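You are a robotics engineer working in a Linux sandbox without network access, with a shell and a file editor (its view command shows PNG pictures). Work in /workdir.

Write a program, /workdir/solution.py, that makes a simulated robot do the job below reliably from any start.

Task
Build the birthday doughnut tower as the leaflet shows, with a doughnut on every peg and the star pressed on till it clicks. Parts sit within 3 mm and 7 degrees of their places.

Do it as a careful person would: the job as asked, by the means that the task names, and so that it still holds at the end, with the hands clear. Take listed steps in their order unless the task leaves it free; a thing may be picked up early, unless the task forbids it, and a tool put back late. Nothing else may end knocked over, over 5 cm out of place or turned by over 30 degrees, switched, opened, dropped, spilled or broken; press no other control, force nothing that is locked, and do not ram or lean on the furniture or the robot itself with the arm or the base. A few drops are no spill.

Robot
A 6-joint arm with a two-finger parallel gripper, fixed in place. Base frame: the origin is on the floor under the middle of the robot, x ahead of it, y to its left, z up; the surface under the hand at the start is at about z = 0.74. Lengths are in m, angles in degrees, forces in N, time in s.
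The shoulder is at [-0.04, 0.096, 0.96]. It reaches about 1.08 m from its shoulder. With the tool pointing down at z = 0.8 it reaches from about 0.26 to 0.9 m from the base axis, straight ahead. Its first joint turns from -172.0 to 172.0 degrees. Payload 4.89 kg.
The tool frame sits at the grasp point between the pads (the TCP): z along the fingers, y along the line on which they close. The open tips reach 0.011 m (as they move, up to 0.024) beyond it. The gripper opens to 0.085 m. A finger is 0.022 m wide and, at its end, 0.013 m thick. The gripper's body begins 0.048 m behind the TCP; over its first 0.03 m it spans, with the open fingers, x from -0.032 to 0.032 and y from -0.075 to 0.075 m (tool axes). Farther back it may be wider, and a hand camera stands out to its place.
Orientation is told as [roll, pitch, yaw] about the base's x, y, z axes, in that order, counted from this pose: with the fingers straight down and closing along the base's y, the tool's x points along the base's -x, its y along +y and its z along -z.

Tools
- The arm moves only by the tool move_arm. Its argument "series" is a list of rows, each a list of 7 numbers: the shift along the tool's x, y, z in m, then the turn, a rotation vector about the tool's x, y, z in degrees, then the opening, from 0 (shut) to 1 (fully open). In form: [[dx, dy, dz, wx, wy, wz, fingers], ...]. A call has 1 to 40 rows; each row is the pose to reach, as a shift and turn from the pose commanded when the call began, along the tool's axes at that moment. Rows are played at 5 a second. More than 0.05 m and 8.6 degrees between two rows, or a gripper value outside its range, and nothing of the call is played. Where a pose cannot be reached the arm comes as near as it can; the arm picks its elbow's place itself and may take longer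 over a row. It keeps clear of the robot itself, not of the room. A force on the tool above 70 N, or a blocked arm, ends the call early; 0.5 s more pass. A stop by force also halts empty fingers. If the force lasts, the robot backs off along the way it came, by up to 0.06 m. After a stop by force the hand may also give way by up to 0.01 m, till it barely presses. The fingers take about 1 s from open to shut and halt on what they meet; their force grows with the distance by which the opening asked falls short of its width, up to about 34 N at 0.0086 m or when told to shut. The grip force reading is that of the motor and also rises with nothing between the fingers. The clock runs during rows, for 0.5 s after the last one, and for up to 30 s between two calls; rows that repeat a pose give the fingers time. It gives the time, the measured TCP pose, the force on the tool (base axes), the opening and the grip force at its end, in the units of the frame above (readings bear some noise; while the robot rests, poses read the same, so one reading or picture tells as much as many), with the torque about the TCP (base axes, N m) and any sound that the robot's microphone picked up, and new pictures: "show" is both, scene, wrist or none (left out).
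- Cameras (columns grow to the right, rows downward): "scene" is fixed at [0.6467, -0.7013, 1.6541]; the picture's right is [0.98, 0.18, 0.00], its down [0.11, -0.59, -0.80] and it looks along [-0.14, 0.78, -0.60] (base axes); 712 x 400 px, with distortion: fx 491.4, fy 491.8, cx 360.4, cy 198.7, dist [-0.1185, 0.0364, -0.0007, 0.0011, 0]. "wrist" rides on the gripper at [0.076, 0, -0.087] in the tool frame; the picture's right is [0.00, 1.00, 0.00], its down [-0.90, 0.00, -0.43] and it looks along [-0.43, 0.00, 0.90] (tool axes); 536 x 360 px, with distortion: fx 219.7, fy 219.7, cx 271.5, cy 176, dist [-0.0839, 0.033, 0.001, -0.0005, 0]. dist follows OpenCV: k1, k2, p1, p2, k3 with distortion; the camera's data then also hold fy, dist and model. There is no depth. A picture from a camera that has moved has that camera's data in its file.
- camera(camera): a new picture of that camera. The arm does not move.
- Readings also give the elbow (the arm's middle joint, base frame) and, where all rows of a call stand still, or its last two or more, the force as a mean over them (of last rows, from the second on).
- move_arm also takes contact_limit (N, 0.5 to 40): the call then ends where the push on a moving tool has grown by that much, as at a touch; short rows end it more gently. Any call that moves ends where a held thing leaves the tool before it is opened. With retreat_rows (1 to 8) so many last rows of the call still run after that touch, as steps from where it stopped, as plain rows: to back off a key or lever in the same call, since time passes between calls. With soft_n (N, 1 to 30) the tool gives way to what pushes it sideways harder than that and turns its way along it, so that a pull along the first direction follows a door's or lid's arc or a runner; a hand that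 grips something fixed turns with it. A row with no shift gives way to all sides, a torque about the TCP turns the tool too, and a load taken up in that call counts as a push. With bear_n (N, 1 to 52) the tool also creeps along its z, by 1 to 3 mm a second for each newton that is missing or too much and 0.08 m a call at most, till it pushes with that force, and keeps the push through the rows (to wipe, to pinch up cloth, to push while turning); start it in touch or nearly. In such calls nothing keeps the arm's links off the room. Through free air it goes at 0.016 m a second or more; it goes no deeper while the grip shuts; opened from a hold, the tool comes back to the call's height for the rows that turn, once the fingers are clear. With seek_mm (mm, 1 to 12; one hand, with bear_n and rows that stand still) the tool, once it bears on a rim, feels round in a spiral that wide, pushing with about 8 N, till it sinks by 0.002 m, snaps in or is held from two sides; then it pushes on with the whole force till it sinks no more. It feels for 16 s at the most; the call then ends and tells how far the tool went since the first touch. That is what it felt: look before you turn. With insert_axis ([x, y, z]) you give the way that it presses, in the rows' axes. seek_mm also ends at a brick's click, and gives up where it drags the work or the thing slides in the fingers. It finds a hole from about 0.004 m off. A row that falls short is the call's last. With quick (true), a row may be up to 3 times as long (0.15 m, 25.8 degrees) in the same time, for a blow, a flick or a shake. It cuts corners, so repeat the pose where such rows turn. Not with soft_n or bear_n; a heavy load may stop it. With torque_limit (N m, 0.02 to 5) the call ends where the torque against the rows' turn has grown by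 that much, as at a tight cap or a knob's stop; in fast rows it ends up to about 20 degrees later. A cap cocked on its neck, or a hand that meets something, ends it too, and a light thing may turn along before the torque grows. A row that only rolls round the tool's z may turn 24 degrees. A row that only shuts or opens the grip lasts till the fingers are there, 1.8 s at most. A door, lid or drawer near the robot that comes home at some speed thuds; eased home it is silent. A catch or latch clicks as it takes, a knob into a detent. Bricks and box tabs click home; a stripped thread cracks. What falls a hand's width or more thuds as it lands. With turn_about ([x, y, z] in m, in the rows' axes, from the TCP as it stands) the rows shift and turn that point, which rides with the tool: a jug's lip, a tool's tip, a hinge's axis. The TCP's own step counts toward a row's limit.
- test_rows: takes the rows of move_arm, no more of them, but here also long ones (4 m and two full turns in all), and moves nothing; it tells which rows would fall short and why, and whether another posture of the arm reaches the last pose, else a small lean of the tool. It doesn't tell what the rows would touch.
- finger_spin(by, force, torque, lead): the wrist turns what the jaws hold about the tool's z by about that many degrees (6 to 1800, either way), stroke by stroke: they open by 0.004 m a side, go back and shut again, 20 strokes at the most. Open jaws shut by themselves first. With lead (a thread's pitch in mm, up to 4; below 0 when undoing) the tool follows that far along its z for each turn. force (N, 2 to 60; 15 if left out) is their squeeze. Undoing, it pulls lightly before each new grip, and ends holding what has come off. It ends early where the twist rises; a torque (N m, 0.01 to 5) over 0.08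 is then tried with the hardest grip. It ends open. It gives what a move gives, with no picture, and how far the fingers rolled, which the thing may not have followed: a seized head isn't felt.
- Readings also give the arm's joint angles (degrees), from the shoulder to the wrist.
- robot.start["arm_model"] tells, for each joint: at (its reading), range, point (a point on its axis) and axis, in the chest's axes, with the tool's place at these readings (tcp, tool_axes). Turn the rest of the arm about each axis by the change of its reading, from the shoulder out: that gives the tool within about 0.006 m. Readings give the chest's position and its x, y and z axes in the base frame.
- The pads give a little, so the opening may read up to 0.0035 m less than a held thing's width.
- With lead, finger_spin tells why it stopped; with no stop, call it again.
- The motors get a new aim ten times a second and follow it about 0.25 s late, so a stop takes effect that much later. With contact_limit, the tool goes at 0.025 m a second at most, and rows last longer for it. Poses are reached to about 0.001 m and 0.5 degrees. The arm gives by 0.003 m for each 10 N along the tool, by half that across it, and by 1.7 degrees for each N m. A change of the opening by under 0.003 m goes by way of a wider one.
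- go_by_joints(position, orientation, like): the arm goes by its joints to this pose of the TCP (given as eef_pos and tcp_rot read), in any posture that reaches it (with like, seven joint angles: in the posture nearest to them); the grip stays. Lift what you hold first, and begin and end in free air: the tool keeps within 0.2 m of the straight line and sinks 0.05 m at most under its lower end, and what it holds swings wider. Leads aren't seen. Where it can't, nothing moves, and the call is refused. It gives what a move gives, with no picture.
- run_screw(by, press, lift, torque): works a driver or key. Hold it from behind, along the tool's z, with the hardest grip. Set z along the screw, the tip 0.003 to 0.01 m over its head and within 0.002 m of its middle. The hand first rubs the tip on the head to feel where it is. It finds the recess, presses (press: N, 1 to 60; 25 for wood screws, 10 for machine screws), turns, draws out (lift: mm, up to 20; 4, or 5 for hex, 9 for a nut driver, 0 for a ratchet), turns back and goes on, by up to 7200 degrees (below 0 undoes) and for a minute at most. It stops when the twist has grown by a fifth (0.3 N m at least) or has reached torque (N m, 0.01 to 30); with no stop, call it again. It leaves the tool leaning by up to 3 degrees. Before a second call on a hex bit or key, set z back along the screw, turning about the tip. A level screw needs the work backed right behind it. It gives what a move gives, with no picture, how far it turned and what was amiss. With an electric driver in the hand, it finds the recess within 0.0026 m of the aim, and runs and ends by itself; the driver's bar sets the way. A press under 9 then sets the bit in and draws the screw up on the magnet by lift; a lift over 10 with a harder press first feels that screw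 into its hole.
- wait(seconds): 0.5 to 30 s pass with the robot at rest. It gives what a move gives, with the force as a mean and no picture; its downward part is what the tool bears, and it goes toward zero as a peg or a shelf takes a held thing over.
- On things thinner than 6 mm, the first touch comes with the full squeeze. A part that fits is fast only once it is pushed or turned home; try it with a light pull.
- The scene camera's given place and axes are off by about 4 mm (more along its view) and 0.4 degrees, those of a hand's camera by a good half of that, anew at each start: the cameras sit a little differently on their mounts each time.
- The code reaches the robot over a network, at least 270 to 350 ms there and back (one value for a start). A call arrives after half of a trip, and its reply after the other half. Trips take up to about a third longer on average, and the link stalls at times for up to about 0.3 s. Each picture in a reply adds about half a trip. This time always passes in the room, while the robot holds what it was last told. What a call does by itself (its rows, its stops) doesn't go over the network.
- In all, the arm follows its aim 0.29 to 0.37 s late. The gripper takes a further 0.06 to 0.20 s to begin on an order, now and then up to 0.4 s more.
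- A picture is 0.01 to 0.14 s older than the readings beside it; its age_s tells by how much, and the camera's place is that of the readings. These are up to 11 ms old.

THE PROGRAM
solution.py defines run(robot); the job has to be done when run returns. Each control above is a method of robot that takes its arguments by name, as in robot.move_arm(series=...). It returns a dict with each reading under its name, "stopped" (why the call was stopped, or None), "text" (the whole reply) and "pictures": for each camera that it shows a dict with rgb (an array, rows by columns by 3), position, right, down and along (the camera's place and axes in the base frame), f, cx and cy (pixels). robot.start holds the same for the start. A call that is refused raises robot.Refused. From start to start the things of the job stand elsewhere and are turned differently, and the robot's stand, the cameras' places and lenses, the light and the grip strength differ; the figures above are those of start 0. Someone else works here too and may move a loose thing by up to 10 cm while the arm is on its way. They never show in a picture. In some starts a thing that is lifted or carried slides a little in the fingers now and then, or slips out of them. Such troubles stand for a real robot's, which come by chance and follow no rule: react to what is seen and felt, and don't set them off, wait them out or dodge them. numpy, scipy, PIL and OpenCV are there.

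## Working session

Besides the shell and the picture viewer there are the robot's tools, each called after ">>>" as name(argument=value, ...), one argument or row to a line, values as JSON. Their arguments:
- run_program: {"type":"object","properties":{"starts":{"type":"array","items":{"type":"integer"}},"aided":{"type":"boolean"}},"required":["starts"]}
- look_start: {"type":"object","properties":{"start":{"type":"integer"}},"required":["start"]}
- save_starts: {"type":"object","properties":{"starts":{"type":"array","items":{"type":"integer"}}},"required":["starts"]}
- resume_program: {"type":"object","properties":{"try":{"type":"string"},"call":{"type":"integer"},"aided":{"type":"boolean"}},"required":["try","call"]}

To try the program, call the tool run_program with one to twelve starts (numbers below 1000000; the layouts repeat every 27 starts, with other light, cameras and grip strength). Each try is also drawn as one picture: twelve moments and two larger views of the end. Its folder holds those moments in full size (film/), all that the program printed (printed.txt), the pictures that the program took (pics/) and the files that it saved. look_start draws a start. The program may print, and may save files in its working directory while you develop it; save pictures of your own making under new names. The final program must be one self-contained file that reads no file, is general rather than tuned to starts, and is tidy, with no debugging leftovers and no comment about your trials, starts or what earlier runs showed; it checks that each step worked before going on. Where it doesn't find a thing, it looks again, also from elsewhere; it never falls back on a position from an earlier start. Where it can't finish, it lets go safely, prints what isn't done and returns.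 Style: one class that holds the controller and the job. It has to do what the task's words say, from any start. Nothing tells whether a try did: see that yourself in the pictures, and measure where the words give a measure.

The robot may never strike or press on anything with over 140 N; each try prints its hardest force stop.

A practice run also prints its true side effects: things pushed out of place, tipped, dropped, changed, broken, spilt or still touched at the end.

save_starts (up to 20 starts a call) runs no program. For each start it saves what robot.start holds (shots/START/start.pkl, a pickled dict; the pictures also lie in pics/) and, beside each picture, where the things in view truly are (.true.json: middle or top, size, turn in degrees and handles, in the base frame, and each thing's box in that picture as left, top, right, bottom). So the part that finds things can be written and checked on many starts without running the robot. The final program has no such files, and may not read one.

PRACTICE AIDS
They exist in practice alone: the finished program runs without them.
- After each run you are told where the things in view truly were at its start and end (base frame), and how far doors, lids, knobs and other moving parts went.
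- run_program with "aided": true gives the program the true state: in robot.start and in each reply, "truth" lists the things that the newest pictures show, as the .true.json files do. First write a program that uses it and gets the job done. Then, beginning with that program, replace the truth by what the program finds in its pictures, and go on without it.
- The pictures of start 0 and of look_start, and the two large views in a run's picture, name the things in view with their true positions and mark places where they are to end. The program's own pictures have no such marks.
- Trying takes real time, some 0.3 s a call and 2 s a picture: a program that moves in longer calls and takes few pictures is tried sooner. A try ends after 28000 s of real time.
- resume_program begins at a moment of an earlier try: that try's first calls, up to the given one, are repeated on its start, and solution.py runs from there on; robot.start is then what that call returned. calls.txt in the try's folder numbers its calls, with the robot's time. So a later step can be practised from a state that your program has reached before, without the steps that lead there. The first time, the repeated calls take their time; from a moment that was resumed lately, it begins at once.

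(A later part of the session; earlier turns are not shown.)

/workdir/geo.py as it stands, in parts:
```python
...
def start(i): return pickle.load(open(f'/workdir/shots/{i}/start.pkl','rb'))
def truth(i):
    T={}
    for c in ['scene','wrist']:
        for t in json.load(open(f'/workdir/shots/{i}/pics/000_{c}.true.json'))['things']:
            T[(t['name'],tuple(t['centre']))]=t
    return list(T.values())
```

```bash
cd /workdir; cat > exp2_head.py <<'E'
import numpy as np, pickle
from scipy.spatial.transform import Rotation as Rot
D=np.diag([-1.,1,-1])
def wrap(a,p=360): return (a+p/2)%p-p/2
def rz(a): return Rot.from_euler('z',a,degrees=True).as_matrix()
def ori(yaw,tilt=0,roll=0):
    return rz(yaw)@Rot.from_euler('y',-tilt,degrees=True).as_matrix()@Rot.from_euler('x',roll,degrees=True).as_matrix()@D
def swing(R):
    z=-R[:,2]; ax=np.cross([0,0,1.],z); n=np.linalg.norm(ax)
    v=ax/n*np.arctan2(n,z[2]) if n>1e-9 else np.zeros(3)
    T=Rot.from_rotvec(v).as_matrix().T@R@D
    return v,np.degrees(np.arctan2(T[1,0],T[0,0]))
def az(p): return np.degrees(np.arctan2(p[1],p[0]-.06)-np.arcsin(.134/np.hypot(p[1],p[0]-.06)))
SK=('stopped','text','t','eef_pos','tcp_rot','wrist_force','ft_torque','width','grip_force','joint angles','elbow',"joints allow a turn about the tool's z of",'chest position','chest axes','pictures','truth')
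class C:
    def __init__(s,robot):
        s.r=robot; s.g=1.; s.log=[]; s.take(robot.start); s.cp,s.cR=s.p,s.R; s.n=0
    def take(s,o):
        s.last=o; s.p=np.array(o['eef_pos']); s.R=Rot.from_euler('xyz',o['tcp_rot'],degrees=True).as_matrix()@D
    def go(s,p=None,R=None,w=None,show=None,step=.045,hold=1,tag='',ang=8,**k):
        p=s.cp if p is None else np.array(p,float); R=s.cR if R is None else R
        g=s.g if w is None else w/.085
        v0,y0=swing(s.cR); v1,y1=swing(R)
        y0=az(s.cp)+wrap(y0-az(s.cp)); y1=az(p)+wrap(y1-az(p))
        if abs(y1-y0)>150:
            s.go((s.cp+p)/2,Rot.from_rotvec((v0+v1)/2).as_matrix()@rz((y0+y1)/2)@D,w)
            return s.go(p,R,w,show,step,hold,tag,**k)
        n=int(max(1,np.ceil(np.linalg.norm(p-s.cp)/step),np.ceil((abs(y1-y0)+np.degrees(np.linalg.norm(v1-v0)))/ang)))
        n=min(n,40-hold)
        rows=[]
        for i in range(1,n+1):
            u=i/n; Ri=Rot.from_rotvec(v0+(v1-v0)*u).as_matrix()@rz(y0+(y1-y0)*u)@D
            rows.append([*map(float,s.cR.T@(p-s.cp)*u),*map(float,Rot.from_matrix(s.cR.T@Ri).as_rotvec(degrees=True)),float(g)])
        rows+=[rows[-1]]*hold
        if show:k['show']=show
        o=s.r.move_arm(series=rows,**k); s.g=g; s.take(o); s.n+=1
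        extra={a:b for a,b in o.items() if a not in SK}
        print(s.n,tag,np.round(p*1000,1),o['t'],'e',np.round((s.p-p)*1000,1),np.round(Rot.from_matrix(s.R@R.T).as_rotvec(degrees=True),1),'F',extra.pop('mean force',o['wrist_force']),'T',o['ft_torque'],o['width'],o['grip_force'],o['stopped'] or '',extra or '')
        s.cp,s.cR=p,R
        if o['stopped'] or any('reach' in a for a in extra) or 'bear_n' in k: s.cp,s.cR=s.p,s.R
        if show: s.log.append(o)
        return o
    def dz(s,d,**k): return s.go(s.cp+[0,0,d],**k)
    def look(s,t,yaw,tilt,dist,off=0):
        R=ori(yaw,tilt); a=np.radians(25.5-off)
        ax=R@np.array([-np.sin(a),0,np.cos(a)])
        return s.go(np.array(t)-ax*dist-R@np.array([.076,0,-.087]),R,show='wrist',hold=2)
E
cat exp2_head.py > solution.py; cat >> solution.py <<'E'
def run(robot):
    c=C(robot)
    B=np.array([.4015,.3994,.74]); by=49.7
    def pick(p,yaw,w,wg=0,up=.96):
        c.go([*c.cp[:2],up]); c.go([p[0],p[1],up],ori(yaw),w=w)
        c.go([p[0],p[1],p[2]+.06],tag='pre'); c.go(p,step=.015,tag='at',show='wrist')
        c.go(w=wg,hold=0,tag='shut'); c.go(hold=2,tag='held')
        c.go([p[0],p[1],up],show='wrist',hold=2,tag='lifted')
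    def put(p,yaw,h,w,F=5,press=0):
        c.go([p[0],p[1],c.cp[2]],ori(yaw)); c.go([p[0],p[1],p[2]+h+.02]); c.go([p[0],p[1],p[2]+h],step=.007,tag='hover',show='wrist',hold=2)
        c.go([p[0],p[1],p[2]-.003],step=.003,contact_limit=F,tag='down',hold=2)
        c.go(hold=2,tag='rest')
        if press:
            c.dz(-.01,step=.002,contact_limit=press,tag='press',hold=2); c.go(hold=2,tag='rest')
        c.go(w=w,hold=0,tag='open'); c.dz(.09,step=.02,show='wrist',tag='up')
    pick([.5626,.4844,.74+.045],8.7,.05)
    put(B+[0,0,.016+.045],by,.02,.045,5,20)
    for d,k in (([.247,.654],0),([.194,.602],1),([.351,.654],2)):
        pick([*d,.744+.025],45 if k==2 else 0,.072,[.05,0,.053][k])
        a=by+22.5+45*k
        put(B+[.09*np.cos(np.radians(a)),.09*np.sin(np.radians(a)),.016+.025],a-90,.026,.064,3)
    pick([.6665,.3095,.749+.032],34.7,.045)
    put(B+[0,0,.068+.032],by,.04,.042,5,20)
    pick([.247,.549,.744+.025],0,.072,.05)
    a=by+45
    put(B+[.053*np.cos(np.radians(a)),.053*np.sin(np.radians(a)),.074+.025],a,.026,.064,3)
    pick([.5238,.5197,.74+.035],79.4,.045)
    put(B+[0,0,.090+.035],by,.02,.045,5,20)
    pick([.656,.0585,.74+.058],-28,.03)
    p=B+[0,0,.120+.058]
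    c.go([*p[:2],c.cp[2]],ori(by+30)); c.go(p+[0,0,.02],step=.01,hold=2,show='wrist')
    c.go(p,step=.002,contact_limit=3,tag='down',hold=2); c.go(hold=2,tag='rest')
    for k in range(1,10):
        c.dz(.003,tag='lift'); c.go(R=ori(by+30-5*k)); c.go([*p[:2],p[2]-.002],step=.002,contact_limit=3,tag='try %d'%(30-5*k),hold=2)
        if c.p[2]<p[2]+.002: break
    c.dz(-.01,step=.002,contact_limit=20,tag='press',hold=2); c.go(hold=2,tag='rest')
    c.go(w=.03,hold=0); c.dz(.08,show='wrist')
    c.go([*c.cp[:2],1.08])
    pick([.506,.1277,.749+.055],50.8,.03,0,1.08)
    put(B+[0,0,.188+.055],by,.025,.03,5,30)
    c.look(B+[0,0,.15],45,50,.3,10)
    pickle.dump(c.log,open('log.pkl','wb'))
E
```

```text
(no output)
```

>>> run_program(
  starts=[0],
  aided=true,
)

```text
start 0: the program ran to its end; ended at 289 s after 140 calls; force stops 0; side effects: none; picture: runs/007_start0/film.png
truly, at the start (base frame, m): round tower base middle [0.402, 0.399, 0.758], turned 50.0 degrees; long pillar middle [0.563, 0.484, 0.783], turned -82.0 degrees; middle plate middle [0.667, 0.309, 0.762], turned -145.0 degrees; short pillar middle [0.524, 0.519, 0.761], turned 168.0 degrees; top plate middle [0.656, 0.058, 0.779], turned -118.0 degrees; chocolate doughnut middle [-0.013, 0.821, 0.751], turned 104.0 degrees; chocolate doughnut middle [0.194, 0.602, 0.755], turned 93.0 degrees; chocolate doughnut middle [0.356, 0.893, 0.751], turned 59.0 degrees; chocolate doughnut middle [0.351, 0.654, 0.755], turned -150.0 degrees; chocolate doughnut middle [0.32, 0.808, 0.751], turned -118.0 degrees; chocolate doughnut middle [0.258, 0.934, 0.751], turned -56.0 degrees; chocolate doughnut middle [0.09, 0.706, 0.755], turned -13.0 degrees; chocolate doughnut middle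 [0.247, 0.654, 0.755], turned -55.0 degrees; pink doughnut middle [0.037, 0.654, 0.755], turned 135.0 degrees; pink doughnut middle [0.247, 0.549, 0.755], turned 146.0 degrees; pink doughnut middle [0.194, 0.706, 0.755], turned -108.0 degrees
truly, at the end (base frame, m): round tower base middle [0.402, 0.399, 0.758], turned 50.0 degrees; middle plate middle [0.402, 0.399, 0.821], turned -131.0 degrees; short pillar middle [0.586, 0.446, 0.752], turned 32.0 degrees; top plate middle [0.402, 0.399, 0.869], turned -43.0 degrees; chocolate doughnut middle [0.36, 0.48, 0.767], turned 120.0 degrees; chocolate doughnut middle [0.356, 0.893, 0.751], turned 59.0 degrees; chocolate doughnut middle [0.316, 0.427, 0.767], turned -123.0 degrees; chocolate doughnut middle [0.32, 0.808, 0.751], turned -118.0 degrees; chocolate doughnut middle [0.258, 0.934, 0.751], turned -56.0 degrees; chocolate doughnut middle [0.09, 0.706, 0.755], turned -13.0 degrees; pink doughnut middle [0.037, 0.654, 0.755], turned 135.0 degrees; pink doughnut middle [0.397, 0.451, 0.825], turned -119.0 degrees; pink doughnut middle [0.194, 0.706, 0.755], turned -108.0 degrees; pink doughnut middle [0.096, 0.573, 0.755], turned -60.0 degrees; white doughnut middle [0.105, 0.864, 0.751], turned -158.0 degrees; white doughnut middle [0.142, 0.654, 0.755], turned 40.0 degrees
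0.0 e [-1.5  0.2 -0.5] [0.  0.  0.2] F [0.5, 0.5, 0.1] T [0.0, -0.02, -0.02] 0.0301 0.1  
123  [ 401.5  399.4 1080. ] 251.9 e [-0.7  0.3 -0.6] [-0.1  0.   0.2] F [-0.3, 0.1, -1.2] T [0.01, 0.0, 0.01] 0.0301 0.0  
124  [ 401.5  399.4 1080. ] 253.3 e [-0.6  0.4 -0.6] [-0.1  0.   0.2] F [-0.1, 0.08, 0.06] T [-0.02, -0.02, 0.0] 0.0301 0.1  
125  [ 506.   127.7 1080. ] 255.8 e [-1.2 -1.2 -0.7] [-0.1 -0.1  0.1] F [-0.6, -1.0, -0.6] T [-0.01, -0.04, 0.01] 0.0301 0.1  
126 pre [506.  127.7 864. ] 258.0 e [-0.9 -0.4 -1.7] [-0.1 -0.1  0.2] F [0.0, -0.5, -0.1] T [-0.01, -0.01, -0.03] 0.0301 0.1  
127 at [506.  127.7 804. ] 260.2 e [ 0.6 -0.3 -1. ] [-0.1 -0.1  0.2] F [-0.5, -0.7, 0.2] T [-0.01, -0.04, -0.02] 0.0301 0.0  
128 shut [506.  127.7 804. ] 262.1 e [ 0.7 -0.3 -0.8] [-0.1 -0.1  0.2] F [-0.06, -0.07, -0.08] T [0.02, 0.02, -0.01] 0.0058 33.3  
129 held [506.  127.7 804. ] 263.7 e [ 0.7 -0.3 -0.8] [-0.1 -0.1  0.2] F [0.02, 0.1, -0.11] T [0.0, 0.0, 0.02] 0.0058 33.4  
130 lifted [ 506.   127.7 1080. ] 266.5 e [-1.5 -0.2 -1.9] [-0.1 -0.1  0.2] F [-0.54, -0.07, 0.57] T [-0.01, 0.02, -0.03] 0.0058 32.8  
131  [ 401.5  399.4 1080. ] 269.2 e [ 1.1 -0.5 -0.5] [0.  0.  0.2] F [-0.6, -0.1, 0.0] T [0.04, -0.01, -0.01] 0.0058 32.5  
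132  [ 401.5  399.4 1028. ] 270.8 e [ 0.4 -0.8 -0.1] [0.  0.  0.2] F [-0.6, -0.2, -0.8] T [0.01, -0.01, 0.01] 0.0058 33.5  
133 hover [ 401.5  399.4 1008. ] 272.8 e [ 0.2  0.2 -1.2] [0.  0.  0.2] F [0.11, 0.1, -0.06] T [-0.01, 0.02, 0.0] 0.0058 33.1  
134 down [401.5 399.4 980. ] 276.3 e [ 0.3  0.4 -0.9] [0.  0.  0.2] F [0.06, -0.05, -0.29] T [-0.03, 0.05, -0.01] 0.0058 33.2  
135 rest [401.5 399.4 980. ] 277.9 e [ 0.3  0.4 -0.9] [0.  0.  0.2] F [-0.32, -0.38, 0.17] T [0.01, 0.01, 0.02] 0.0058 32.9  
136 press [401.5 399.4 970. ] 280.4 e [0.2 0.1 0.2] [0.  0.  0.2] F [-0.56, -0.26, -0.1] T [0.03, -0.03, 0.0] 0.0058 32.6  
137 rest [401.5 399.4 970. ] 282.0 e [0.2 0.1 0.3] [0.  0.  0.2] F [-0.08, -0.09, -0.17] T [-0.03, 0.02, -0.02] 0.0058 33.2  
138 open [401.5 399.4 970. ] 283.6 e [0.2 0.1 0.3] [0.  0.  0.2] F [-0.01, 0.12, 0.1] T [0.04, -0.01, -0.03] 0.0298 0.2  
139 up [ 401.5  399.4 1060. ] 285.8 e [ 0.6 -0.8 -1.6] [0.  0.  0.2] F [1.0, 0.5, -0.4] T [0.01, -0.01, -0.02] 0.0298 0.0  
140  [ 290.1  288.  1016.7] 288.3 e [ 3.6  3.9 -2.2] [-1.3  1.   0.1] F [0.3, -0.6, 0.6] T [-0.01, 0.02, -0.02] 0.0298 0.1  {'out of reach, approached as far as the arm can': "row 7 (row 7: the arm would meet the robot's body; short by 0.006 m and 2.0 degrees)"}
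```

```bash
cd /workdir; grep -E "^[0-9]+ [a-z]" runs/007_start0/printed.txt | grep -vE " (pre|lift) " | sed -E 's/ +/ /g; s/\[ /[/g' | cut -c1-230 | head -100
```

```text
4 at [562.6 484.4 785. ] 7.6 e [0. 0. 0.] [0. -0.1 -0.1] F [-0.8, 0.2, -0.4] T [-0.03, -0.01, 0.02] 0.0505 0.0 
5 shut [562.6 484.4 785. ] 9.5 e [0. 0. 0.2] [0.1 -0.1 -0.1] F [0.04, -0.12, 0.17] T [0.02, 0.0, 0.01] 0.0237 33.8 
6 held [562.6 484.4 785. ] 11.1 e [0. 0. 0.2] [0.1 -0.1 -0.1] F [-0.08, 0.27, 0.16] T [-0.03, 0.0, -0.02] 0.0237 33.6 
7 lifted [562.6 484.4 960. ] 13.2 e [-3.1 0.3 0.2] [0. -0.1 -0.1] F [-0.45, -0.15, 0.18] T [-0.01, -0.01, 0.03] 0.0237 34.0 
10 hover [401.5 399.4 821. ] 19.5 e [1. -1.2 0.4] [-0.2 -0.2 -0.1] F [0.46, -0.17, -0.55] T [-0.01, 0.01, 0.0] 0.0237 33.7 
11 down [401.5 399.4 798. ] 22.3 e [0.3 -0.4 3.2] [-0.1 -0.2 -0.1] F [0.2, -0.8, 0.2] T [0.04, -0.02, -0.03] 0.0237 33.8 stopped in row 9: the force on the tool changed by as much as was asked; the commanded pose now lies on the r
12 rest [401.8 399. 801.2] 23.9 e [0. 0. 0.] [-0.1 -0.1 0. ] F [0.04, 0.07, -0.09] T [0.0, 0.0, 0.01] 0.0237 34.2 
13 press [401.8 399. 791.2] 26.1 e [0.1 0.1 10. ] [0. 0. 0.] F [0.4, -0.9, 1.4] T [0.04, -0.02, -0.01] 0.0237 33.6 stopped in row 7: the force on the tool changed by as much as was asked; the commanded pose now lies on the row's l
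14 rest [401.9 399.1 801.2] 27.7 e [0. 0. 0.] [0. 0. 0.] F [-0.12, 0.09, 0.65] T [0.02, -0.04, 0.02] 0.0237 34.2 
15 open [401.9 399.1 801.2] 29.2 e [0. 0. 0.] [-0.1 -0.1 0. ] F [0.09, -0.08, -0.11] T [0.01, 0.0, 0.0] 0.0447 0.1 
16 up [401.9 399.1 891.2] 31.4 e [-0.9 0.6 -0.8] [-0.1 -0.1 0. ] F [-0.2, 0.7, -0.1] T [0.01, -0.03, 0.0] 0.0447 0.0 
20 at [247. 654. 769.] 39.6 e [-0.3 -0.5 1.1] [0.2 0.3 0.1] F [0.3, 0.3, 0.5] T [0.0, -0.01, 0.0] 0.0717 0.0 
21 shut [247. 654. 769.] 41.6 e [-0.3 -0.5 1.4] [0.2 0.3 0.1] F [0.14, -0.2, 0.09] T [0.01, -0.02, 0.03] 0.0551 16.0 
22 held [247. 654. 769.] 43.1 e [-0.3 -0.5 1.4] [0.2 0.3 0.1] F [0.14, -0.08, 0.44] T [-0.03, 0.0, 0.02] 0.0551 16.6 
23 lifted [247. 654. 960.] 45.5 e [0.7 -0.3 -0.9] [-0. 0.1 0.1] F [-0.69, -0.24, 0.67] T [0.0, 0.01, 0.0] 0.0551 15.7 
26 hover [429. 485.1 807. ] 51.8 e [-0. -0.1 -0.6] [0.1 -0. 0.1] F [-0.11, 0.04, -0.35] T [0.02, 0.0, -0.01] 0.0551 16.0 
27 down [429. 485.1 778. ] 55.0 e [-0.3 -0.3 4.3] [0.1 -0. 0.1] F [-0.3, -0.1, -1.5] T [0.02, 0.0, -0.01] 0.0551 15.9 stopped in row 11: the force on the tool changed by as much as was asked; the commanded pose now lies on the row
28 rest [428.7 484.8 782.3] 56.5 e [0.1 0. 0. ] [0. 0. 0.] F [-0.42, 0.15, 0.04] T [-0.03, -0.02, -0.01] 0.0551 16.3 
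29 open [428.7 484.8 782.3] 58.5 e [0.1 0. 0. ] [0. 0. 0.] F [-0.13, -0.16, 0.04] T [0.03, -0.02, 0.0] 0.065 0.1 
30 up [428.7 484.8 872.3] 60.7 e [-0.3 0.9 0. ] [0. 0. 0.] F [-0.1, -0.2, 0.1] T [-0.01, 0.0, 0.02] 0.065 0.0 
34 at [194. 602. 769.] 68.7 e [0.4 0. -0.3] [-0.1 0.1 -0.1] F [-0.3, -0.3, 0.1] T [-0.01, 0.02, 0.0] 0.0726 0.0 
35 shut [194. 602. 769.] 71.1 e [0.4 0.1 0.1] [-0.1 0.1 -0.1] F [-0.2, -0.01, 0.1] T [-0.03, -0.03, 0.01] 0.0554 33.1 
36 held [194. 602. 769.] 72.6 e [0.4 0.1 0.1] [-0.1 0.1 -0.1] F [-0.16, 0.06, 0.33] T [-0.01, 0.01, 0.0] 0.0554 33.3 
37 lifted [194. 602. 960.] 75.0 e [-1.4 -1.3 0.2] [-0.1 0.2 -0.1] F [-0.37, -0.55, 0.2] T [-0.01, -0.01, 0.01] 0.0554 33.7 
40 hover [360.4 479.4 807. ] 81.1 e [-0.7 0.8 -1.2] [0. -0.1 -0.2] F [-0.11, -0.03, -0.15] T [0.0, -0.01, 0.02] 0.0554 33.0 
41 down [360.4 479.4 778. ] 84.3 e [-0.4 0.2 3. ] [-0. -0.1 -0.2] F [1.1, -0.7, 0.4] T [0.0, -0.01, -0.02] 0.0554 33.6 stopped in row 11: the force on the tool changed by as much as was asked; the commanded pose now lies on the ro
42 rest [360. 479.6 781. ] 85.8 e [0. 0. 0.] [0. 0. 0.] F [0.29, 0.06, 0.25] T [-0.04, -0.02, 0.02] 0.0554 33.6 
43 open [360. 479.6 781. ] 87.2 e [0. 0. 0.] [0. 0. 0.] F [-0.31, 0.13, -0.13] T [-0.03, 0.02, 0.01] 0.0643 0.1 
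44 up [360. 479.6 871. ] 89.4 e [0.4 -0.8 -0.2] [0. 0. 0.] F [-0.1, -0.6, 0.4] T [0.01, 0.01, -0.01] 0.0643 0.1 
48 at [351. 654. 769.] 96.8 e [0.5 0.5 -0.8] [0.1 0.1 -0. ] F [-0.9, 0.0, -0.5] T [0.01, 0.01, 0.02] 0.0721 0.0 
49 shut [351. 654. 769.] 98.5 e [0.6 0.5 -0.6] [0.1 0.1 -0. ] F [0.23, -0.09, 0.01] T [0.05, 0.0, 0.04] 0.0535 1.1 
50 held [351. 654. 769.] 100.1 e [0.6 0.5 -0.6] [0.1 0.1 -0. ] F [-0.04, -0.09, 0.09] T [0.0, 0.0, 0.0] 0.0535 0.9 
51 lifted [351. 654. 960.] 102.5 e [0.5 0.6 0.2] [0.1 0.1 -0. ] F [-0.36, 0.05, 0.39] T [0.01, -0.06, 0.0] 0.0535 0.7 
54 hover [315.8 426.9 807. ] 108.7 e [-0. 0.2 0.3] [-0.1 -0.2 -0.1] F [0.21, 0.01, -0.37] T [0.0, -0.02, -0.02] 0.0535 0.5 
55 down [315.8 426.9 778. ] 112.3 e [-0.1 0.2 0.3] [-0.1 -0.2 -0.1] F [-0.13, -0.67, 0.61] T [0.0, -0.01, 0.01] 0.0535 1.0 
56 rest [315.8 426.9 778. ] 113.8 e [-0.1 0.2 0.3] [-0.1 -0.2 -0.1] F [0.27, -0.34, 0.33] T [0.0, 0.01, 0.0] 0.0535 0.4 
57 open [315.8 426.9 778. ] 115.2 e [-0.1 0.2 0.3] [-0.1 -0.2 -0.1] F [-0.17, -0.33, 0.14] T [0.0, 0.02, -0.01] 0.0643 0.1 
58 up [315.8 426.9 868. ] 117.4 e [-0.1 0.1 0.5] [-0.1 -0.2 -0.1] F [0.5, 0.3, -0.1] T [-0.02, 0.0, 0.01] 0.0643 0.1 
62 at [666.5 309.5 781. ] 126.0 e [-0.6 0.1 0.6] [-0.1 0.1 0.2] F [-0.1, -0.5, -0.4] T [-0.04, 0.01, 0.0] 0.0456 0.0 
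63 shut [666.5 309.5 781. ] 128.0 e [-0.6 0.1 0.8] [-0.1 0.1 0.2] F [0.0, 0.2, 0.19] T [-0.09, -0.04, 0.0] 0.0301 34.2 
64 held [666.5 309.5 781. ] 129.5 e [-0.6 0.2 0.8] [-0.1 0.1 0.2] F [0.01, 0.09, 0.29] T [-0.06, 0.06, 0.03] 0.0301 33.3 
65 lifted [666.5 309.5 960. ] 131.7 e [0.9 0.3 -0.5] [-0.1 0.1 0.2] F [-0.57, 0.12, -0.75] T [-0.01, -0.01, -0.04] 0.0301 33.5 
68 hover [401.5 399.4 880. ] 138.0 e [-0.6 0.3 0.5] [-0.3 0.1 -0.2] F [-0.01, 0.14, -1.81] T [-0.01, -0.01, -0.01] 0.0301 34.1 
69 down [401.5 399.4 837. ] 142.2 e [0.6 0.4 3.8] [-0.3 0.1 -0.2] F [0.5, -0.4, 0.2] T [0.01, 0.01, 0.03] 0.0301 33.3 stopped in row 16: the force on the tool changed by as much as was asked; the commanded pose now lies on the row
70 rest [402.1 399.8 840.8] 143.8 e [0. 0. 0.] [0. 0. 0.] F [-0.05, -0.26, 0.0] T [0.0, -0.01, 0.01] 0.0301 33.6 
71 press [402.1 399.8 830.8] 146.0 e [0.1 0. 10. ] [0.1 -0.1 -0. ] F [-0.4, 0.7, 2.1] T [0.04, 0.0, 0.03] 0.0301 34.1 stopped in row 7: the force on the tool changed by as much as was asked; the commanded pose now lies on the row'
72 rest [402.2 399.8 840.8] 147.5 e [0. 0. 0.] [-0.1 0.1 0. ] F [-0.33, 0.02, 0.35] T [0.02, 0.0, -0.01] 0.0301 33.8 
73 open [402.2 399.8 840.8] 149.1 e [0. 0. 0.] [-0.1 0.1 0. ] F [0.04, -0.15, 0.19] T [0.0, -0.02, 0.0] 0.042 0.1 
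74 up [402.2 399.8 930.8] 151.3 e [-0.7 0.4 0.4] [-0.1 0.1 0. ] F [-0.1, 1.2, -0.7] T [-0.03, 0.0, 0.01] 0.042 0.1 
78 at [247. 549. 769.] 159.1 e [0.7 0.2 -0.2] [-0.1 0. -0.2] F [0.3, -1.7, -0.5] T [0.0, 0.03, 0.03] 0.0721 0.1 
79 shut [247. 549. 769.] 161.1 e [0.7 0.2 -0.1] [0. 0. -0.2] F [-0.02, -0.21, -0.13] T [0.0, -0.01, 0.02] 0.0556 15.9 
80 held [247. 549. 769.] 162.6 e [0.7 0.2 -0.1] [0. 0. -0.2] F [0.11, -0.07, -0.03] T [0.03, -0.02, -0.01] 0.0556 15.4 
81 lifted [247. 549. 960.] 165.0 e [-0.4 -0.3 0.3] [-0.1 0. -0.2] F [-0.31, -0.29, 0.36] T [-0.02, 0.01, 0.02] 0.0556 15.5 
84 hover [397.2 452.2 865. ] 172.5 e [0. 0.8 -1.2] [0.1 0.1 -0.1] F [0.08, -0.06, -0.18] T [0.05, -0.03, 0.02] 0.0556 15.7 
85 down [397.2 452.2 836. ] 175.7 e [0.1 0.4 2.5] [0.1 0.1 -0.1] F [-0.4, -0.1, 0.8] T [0.02, 0.01, 0.02] 0.0556 14.7 stopped in row 11: the force on the tool changed by as much as was asked; the commanded pose now lies on the row
86 rest [397.3 452.6 838.5] 177.3 e [0. 0. 0.3] [0. 0. 0.] F [0.04, 0.32, 0.19] T [0.04, 0.03, -0.02] 0.0556 15.2 
87 open [397.3 452.6 838.5] 178.7 e [0. 0. 0.3] [0. 0. 0.] F [-0.05, -0.12, 0.13] T [0.01, 0.01, 0.02] 0.0648 0.1 
88 up [397.3 452.6 928.5] 180.8 e [-0.2 0.9 1.6] [0. 0. 0.] F [0.5, 0.1, 0.3] T [0.01, -0.01, 0.01] 0.0648 0.0 
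92 at [523.8 519.7 775. ] 188.1 e [-1. 0. 0.2] [0. 0. -0.1] F [0.3, 0.1, 0.4] T [0.0, -0.01, 0.0] 0.0446 0.1 
93 shut [523.8 519.7 775. ] 190.0 e [-1. 0. 0.4] [0.1 -0. -0.1] F [-0.06, 0.24, -0.14] T [0.03, 0.02, 0.0] 0.0243 33.7 
94 held [523.8 519.7 775. ] 191.6 e [-1. 0. 0.4] [0.1 -0. -0.1] F [-0.09, -0.05, 0.13] T [0.0, -0.02, 0.01] 0.0243 33.9 
95 lifted [523.8 519.7 960. ] 194.3 e [0.4 1.7 -1.6] [0.1 -0. -0.1] F [-0.56, -0.56, 0.71] T [0.04, 0.01, 0.01] 0.0 18.1 stopped in row 7: the held thing left the tool; the commanded pose is now the measured one {'heard': 'thud', 
98 hover [401.5 399.4 885. ] 199.9 e [-0.2 -0.6 0.5] [-0.1 0.1 0.1] F [0.13, -0.15, -0.35] T [0.0, -0.03, -0.01] 0.0 17.4 
99 down [401.5 399.4 862. ] 202.7 e [0.1 -0.7 4.7] [-0.1 0.1 0.1] F [0.0, -0.6, 1.2] T [0.01, -0.02, 0.0] 0.0 24.4 stopped in row 9: the force on the tool changed by as much as was asked; the commanded pose now lies on the row's l
100 rest [401.6 398.7 866.7] 204.3 e [0.1 0.1 0. ] [0. 0. 0.] F [-0.21, -0.38, 0.62] T [0.01, 0.0, 0.01] 0.0 23.8 
101 press [401.6 398.7 856.7] 206.6 e [0.9 0.8 10.1] [0. 0. 0.] F [-0.4, -0.5, 2.9] T [0.01, -0.01, -0.01] 0.0 23.9 stopped in row 7: the force on the tool changed by as much as was asked; the commanded pose now lies on the row's 
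102 rest [402.5 399.5 866.8] 208.2 e [0. 0. 0.1] [0. 0. 0.] F [-0.22, -0.32, 1.59] T [0.0, -0.01, 0.0] 0.0 24.0 
103 open [402.5 399.5 866.8] 209.9 e [0. -0.1 -0.9] [0. 0. 0.] F [-0.05, -0.28, 0.39] T [-0.01, 0.01, 0.01] 0.0446 0.1 
104 up [402.5 399.5 956.8] 212.1 e [-1.3 1.1 0. ] [0.1 -0.1 -0. ] F [-0.2, 0.6, 0.4] T [0.02, 0.03, -0.01] 0.0446 0.1 
108 at [656. 58.5 798. ] 220.9 e [-0.3 0.6 0.3] [0.1 -0. 0.1] F [-0.6, 0.4, 0.0] T [0.0, 0.0, -0.06] 0.0299 0.1 
109 shut [656. 58.5 798. ] 222.8 e [-0.4 0.5 0.4] [0.1 -0. 0.1] F [-0.02, -0.1, 0.29] T [-0.02, 0.02, -0.01] 0.0104 34.1 
110 held [656. 58.5 798. ] 224.4 e [-0.4 0.5 0.4] [0.1 -0. 0.1] F [0.24, -0.25, 0.08] T [-0.02, 0.0, -0.03] 0.0104 34.0 
111 lifted [656. 58.5 960. ] 226.6 e [-1.3 2.4 -2.9] [0.1 -0. 0.1] F [-0.38, 0.39, 0.24] T [0.01, 0.01, -0.06] 0.0104 33.8 
114 down [401.5 399.4 918. ] 236.4 e [0.5 -0.2 -1.2] [-0.1 0. 0.1] F [-0.02, 0.1, -0.58] T [0.01, -0.01, -0.01] 0.0104 33.3 
115 rest [401.5 399.4 918. ] 238.0 e [0.5 -0.2 -1.1] [-0.1 0. 0.1] F [-0.12, 0.02, -0.48] T [-0.02, 0.04, -0.01] 0.0104 33.5 
118 try 25 [401.5 399.4 916. ] 242.7 e [0.2 0.5 -1. ] [-0.1 0. 0.2] F [0.31, -0.02, -0.28] T [-0.01, 0.03, 0.01] 0.0104 33.5 
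119 press [401.5 399.4 906. ] 245.3 e [-0.5 0.5 -1.5] [-0.1 0. 0.2] F [0.17, 0.23, -0.32] T [0.0, -0.03, 0.03] 0.0104 34.0 
120 rest [401.5 399.4 906. ] 246.8 e [-0.5 0.5 -1.4] [-0.1 0. 0.2] F [0.01, 0.06, -0.49] T [-0.01, -0.02, 0.01] 0.0104 33.7 
127 at [506. 127.7 804. ] 260.2 e [0.6 -0.3 -1. ] [-0.1 -0.1 0.2] F [-0.5, -0.7, 0.2] T [-0.01, -0.04, -0.02] 0.0301 0.0 
128 shut [506. 127.7 804. ] 262.1 e [0.7 -0.3 -0.8] [-0.1 -0.1 0.2] F [-0.06, -0.07, -0.08] T [0.02, 0.02, -0.01] 0.0058 33.3 
129 held [506. 127.7 804. ] 263.7 e [0.7 -0.3 -0.8] [-0.1 -0.1 0.2] F [0.02, 0.1, -0.11] T [0.0, 0.0, 0.02] 0.0058 33.4 
130 lifted [506. 127.7 1080. ] 266.5 e [-1.5 -0.2 -1.9] [-0.1 -0.1 0.2] F [-0.54, -0.07, 0.57] T [-0.01, 0.02, -0.03] 0.0058 32.8 
133 hover [401.5 399.4 1008. ] 272.8 e [0.2 0.2 -1.2] [0. 0. 0.2] F [0.11, 0.1, -0.06] T [-0.01, 0.02, 0.0] 0.0058 33.1 
134 down [401.5 399.4 980. ] 276.3 e [0.3 0.4 -0.9] [0. 0. 0.2] F [0.06, -0.05, -0.29] T [-0.03, 0.05, -0.01] 0.0058 33.2 
135 rest [401.5 399.4 980. ] 277.9 e [0.3 0.4 -0.9] [0. 0. 0.2] F [-0.32, -0.38, 0.17] T [0.01, 0.01, 0.02] 0.0058 32.9 
136 press [401.5 399.4 970. ] 280.4 e [0.2 0.1 0.2] [0. 0. 0.2] F [-0.56, -0.26, -0.1] T [0.03, -0.03, 0.0] 0.0058 32.6 
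137 rest [401.5 399.4 970. ] 282.0 e [0.2 0.1 0.3] [0. 0. 0.2] F [-0.08, -0.09, -0.17] T [-0.03, 0.02, -0.02] 0.0058 33.2 
138 open [401.5 399.4 970. ] 283.6 e [0.2 0.1 0.3] [0. 0. 0.2] F [-0.01, 0.12, 0.1] T [0.04, -0.01, -0.03] 0.0298 0.2 
139 up [401.5 399.4 1060. ] 285.8 e [0.6 -0.8 -1.6] [0. 0. 0.2] F [1.0, 0.5, -0.4] T [0.01, -0.01, -0.02] 0.0298 0.0 
```

View /workdir/runs/007_start0/film.png

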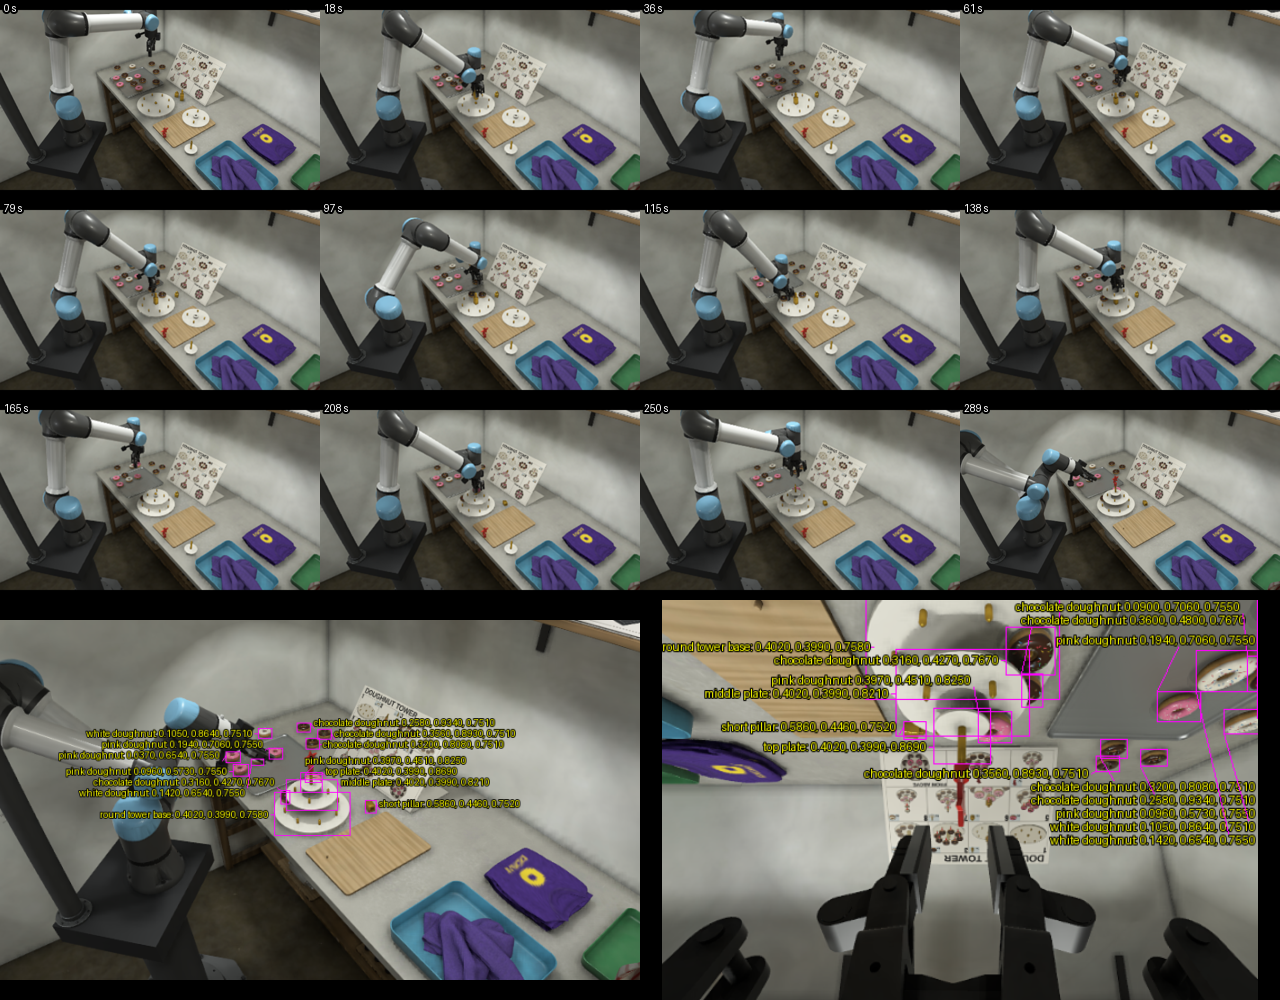

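```bash
cd /workdir; grep -n "heard" runs/007_start0/printed.txt | cut -c150-600; sed -n 11p runs/007_start0/printed.txt | cut -c150-; ls runs/007_start0/pics | wc -l; python - <<'E'
import pickle,cv2,numpy as np
L=pickle.load(open('runs/007_start0/log.pkl','rb'))
print(len(L))
idx=[1,2,5,6,17,18,21,22,25,29,32,33]
T=[L[i]['pictures']['wrist']['rgb'][...,::-1] for i in idx]
cv2.imwrite('v/a.png',np.vstack([np.hstack(T[i:i+3]) for i in range(0,12,3)]))
E
```

```text
 held thing left the tool; the commanded pose is now the measured one {'heard': 'thud', 'stopped in row 7': 'the held thing left the tool; the commanded pose is now the measured one'}
e on the tool changed by as much as was asked; the commanded pose now lies on the row's line, as far along as the tool got {'stopped in row 9': "the force on the tool changed by as much as was asked; the commanded pose now lies on the row's line, as far along as the tool got"}
78
37
```

View /workdir/v/a.png

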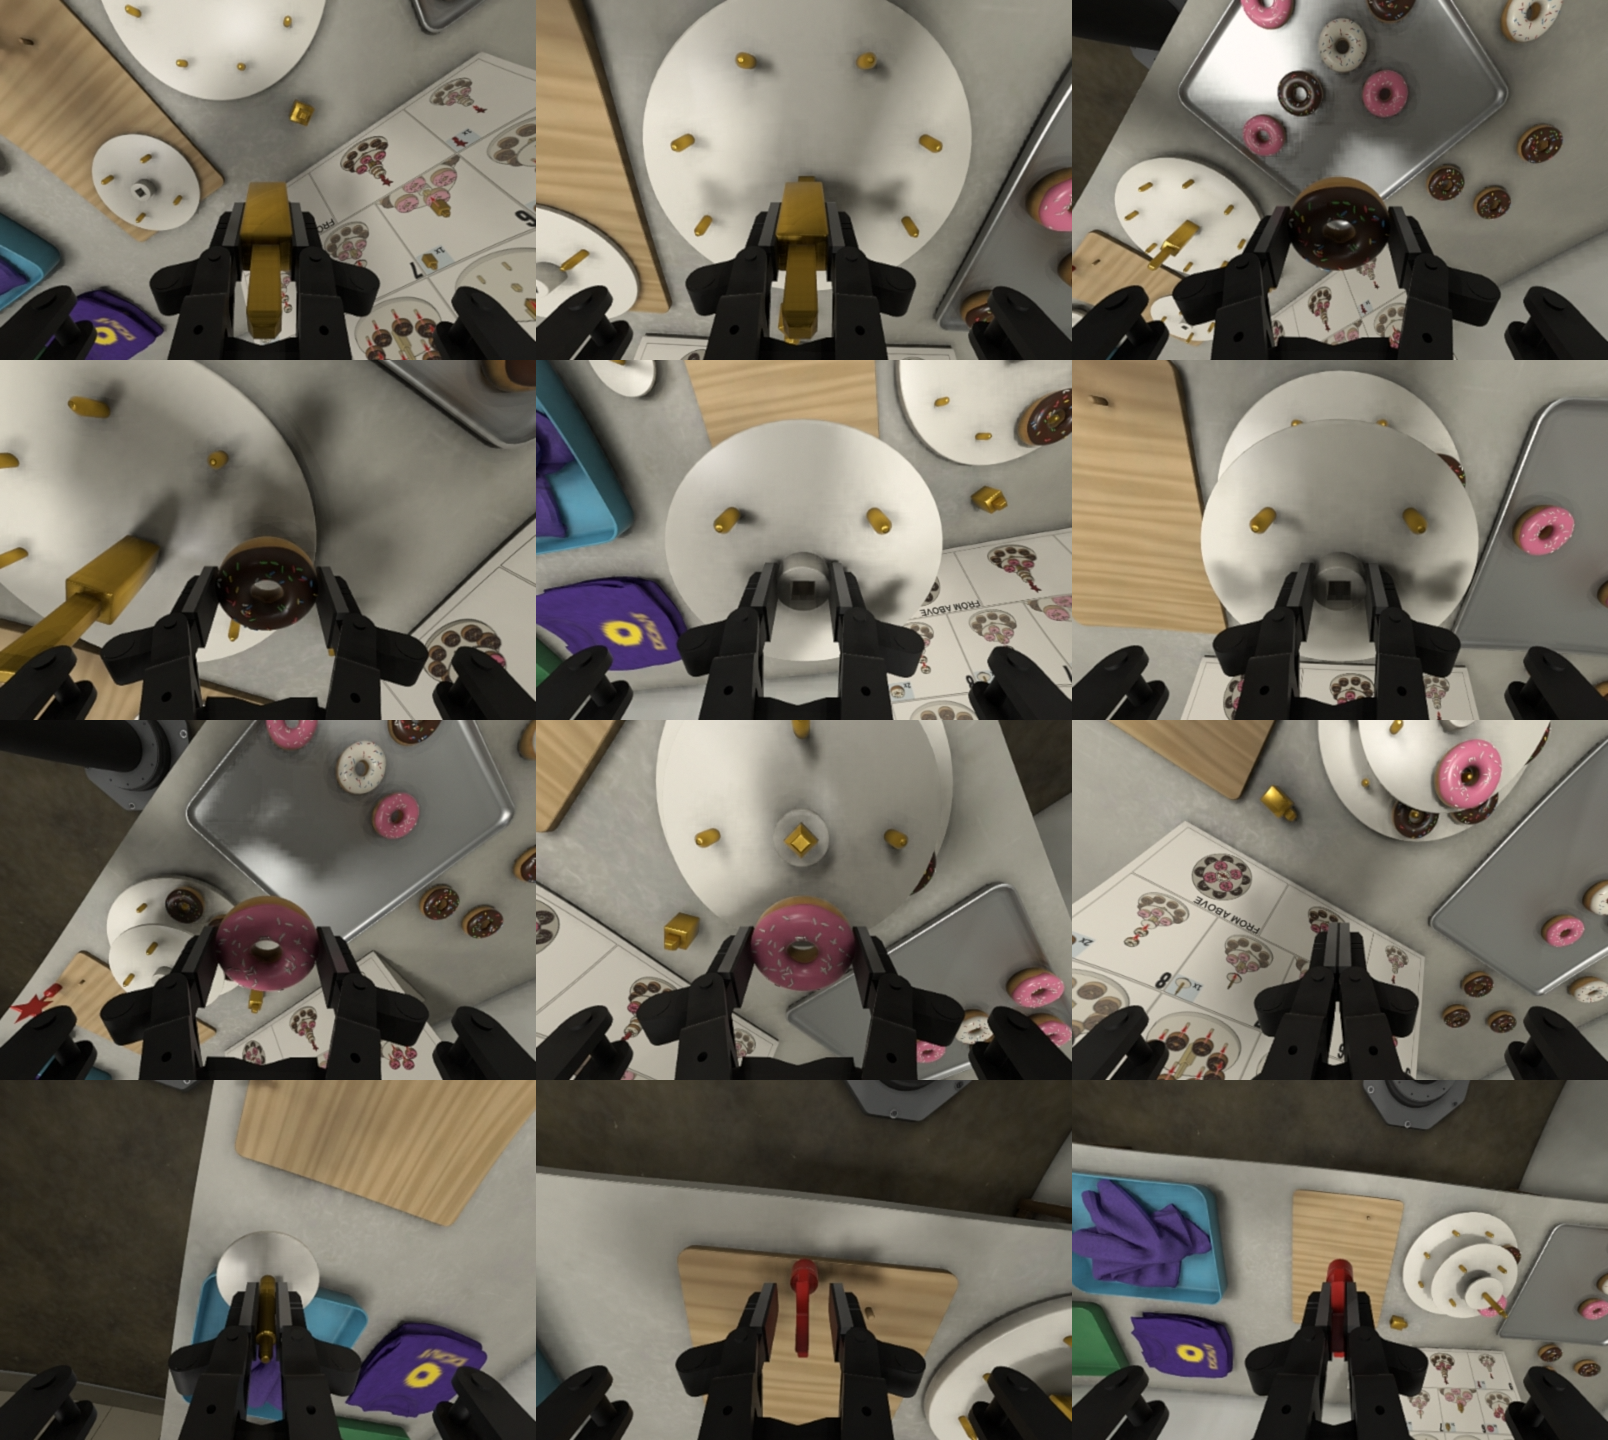

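>>> save_starts(
  starts=[27,54,81,108],
)

```text
shots/27: start.pkl, pics/000_scene.true.json, pics/000_wrist.true.json
shots/54: start.pkl, pics/000_scene.true.json, pics/000_wrist.true.json
shots/81: start.pkl, pics/000_scene.true.json, pics/000_wrist.true.json
shots/108: start.pkl, pics/000_scene.true.json, pics/000_wrist.true.json
```

```bash
cd /workdir; python -c "
from geo import *
for s in (0,27,54,81,108):
    print(s,start(s)['eef_pos'],start(s)['pictures']['scene']['f'],[(t['name'][:6],t['centre'],t['yaw']) for t in truth(s) if 'dough' not in t['name']])
"
```

```text
0 [0.3609, 0.507, 1.0698] 491.4 [('round ', [0.402, 0.399, 0.758], 50.0), ('long p', [0.563, 0.484, 0.783], -82.0), ('middle', [0.667, 0.309, 0.762], -145.0), ('short ', [0.524, 0.519, 0.761], 168.0), ('top pl', [0.656, 0.058, 0.779], -118.0)]
27 [0.2177, 0.5247, 0.9979] 491.4 [('round ', [0.402, 0.399, 0.758], 50.0), ('long p', [0.563, 0.484, 0.783], -82.0), ('middle', [0.667, 0.309, 0.762], -145.0), ('short ', [0.524, 0.519, 0.761], 168.0), ('top pl', [0.656, 0.058, 0.779], -118.0)]
54 [0.5208, 0.2074, 1.0448] 435.9 [('round ', [0.402, 0.399, 0.758], 50.0), ('long p', [0.563, 0.484, 0.783], -82.0), ('middle', [0.667, 0.309, 0.762], -145.0), ('short ', [0.524, 0.519, 0.761], 168.0), ('top pl', [0.656, 0.058, 0.779], -118.0)]
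81 [0.2499, 0.4685, 1.0538] 372.0 [('round ', [0.402, 0.399, 0.758], 50.0), ('long p', [0.563, 0.484, 0.783], -82.0), ('middle', [0.667, 0.309, 0.762], -145.0), ('short ', [0.524, 0.519, 0.761], 168.0), ('top pl', [0.656, 0.058, 0.779], -118.0)]
108 [0.0042, 0.4549, 1.0004] 386.3 [('round ', [0.402, 0.399, 0.758], 50.0), ('long p', [0.563, 0.484, 0.783], -82.0), ('middle', [0.667, 0.309, 0.762], -145.0), ('short ', [0.524, 0.519, 0.761], 168.0), ('top pl', [0.656, 0.058, 0.779], -118.0)]
```

```bash
cd /workdir; cat exp2_head.py > solution.py; cat >> solution.py <<'E'
def run(robot):
    c=C(robot)
    V={.3609:0,.2177:1,.5208:2,.2499:3,.0042:4}[robot.start['eef_pos'][0]]
    B=np.array([.4015,.3994,.74]); by=49.7
    def pick(p,yaw,w,wg=0,up=.93):
        c.go([*c.cp[:2],up]); c.go([p[0],p[1],up],ori(yaw),w=w)
        c.go([p[0],p[1],p[2]+.06],tag='pre'); c.go(p,step=.015,tag='at')
        c.go(w=wg,hold=0,tag='shut')
        c.go([p[0],p[1],up],show='wrist',hold=2,step=.02,tag='lifted')
    def put(p,yaw,h,w,F=5,press=0):
        c.go([p[0],p[1],c.cp[2]],ori(yaw)); c.go([p[0],p[1],p[2]+h+.02]); c.go([p[0],p[1],p[2]+h],step=.007,tag='hover',show='wrist',hold=2)
        c.go([p[0],p[1],p[2]-.003],step=.003,contact_limit=F,tag='down',hold=2)
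        if press:
            c.dz(-.01,step=.002,contact_limit=press,tag='press',hold=2)
        c.go(w=w,hold=0,tag='open'); c.dz(.09,step=.02,tag='up')
    c.go([.36,.45,1.05],ori(0))
    pick([.5626,.4844,.74+.045],8.7,.05)
    put(B+[[0,.002,0,.002,0][V],0,.016+.045],by+[0,0,6,0,0][V],.02,.045,5,20)
    pick([.6665,.3095,.749+.032],34.7,.045)
    put(B+[0,[0,0,.002,0,0][V],.068+.032],by+[0,5,0,0,0][V],.04,.042,5,20)
    pick([.5238,.5197,.74+.035],79.4,.045)
    put(B+[0,0,.090+.035],by,.02,.045,5,20)
    pick([.656,.0585,.74+.058],-28,.03,up=.96)
    p=B+[0,0,.120+.058]
    off=[30,45,20,38,10][V]
    c.go([*p[:2],c.cp[2]],ori(by+off)); c.go(p+[0,0,.02],step=.01,hold=2,show='wrist')
    c.go(p,step=.002,contact_limit=3,tag='down',hold=2); c.go(hold=2,tag='rest')
    if V in (0,1):
        c.go(w=.014,hold=3,tag='cage',show='wrist'); c.go(w=0,hold=0,tag='shut'); c.go(c.cp-[0,0,.015],step=.002,contact_limit=3,tag='down2',hold=2)
    else:
        for k in range(1,10):
            c.dz(.002,tag='lift'); c.go(R=ori(by+off-6*k)); c.go([*p[:2],p[2]-.002],step=.002,contact_limit=3,tag='try %d'%(off-6*k),hold=2)
            if c.p[2]<p[2]+.002: break
    c.dz(-.01,step=.002,contact_limit=20,tag='press',hold=2); c.go(hold=2,tag='rest')
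    c.go(w=.03,hold=0); c.dz(.08,show='wrist')
    for k,d in enumerate(([.142,.654,.744+.025],[.105,.864,.74+.025])):
        pick(d,45,.072,.05,1.02)
        put(B+[0,0,.138+.023*k+.025],45,.07-.023*k,.066,3)
    c.go([*c.cp[:2],1.03])
    pick([.506,.1277,.749+.055],50.8,.03,0,1.03)
    p=B+[[0,0,.0015,0,0][V],0,.188+.055]
    c.go([*p[:2],1.03],ori(by)); c.go(p+[0,0,.025],step=.007,tag='hover',show='wrist',hold=2)
    c.go(p-[0,0,.01],step=.002,contact_limit=3,tag='down',hold=2)
    for k in range(12):
        o=c.dz(-.001,hold=2,tag='push')
        if o['mean force'][2]>30: break
    c.dz(.002,hold=2,tag='back')
    for k in range(4): c.dz(.001,hold=2,tag='pull')
    c.go(w=.03,hold=0,tag='open'); c.dz(.07)
    c.look(B+[0,0,.18],45,40,.25,10)
    c.look(B+[0,0,.18],-45,30,.25,10)
    pickle.dump(c.log,open('log.pkl','wb'))
    print('\n'*1500)
E
```

```text
(no output)
```

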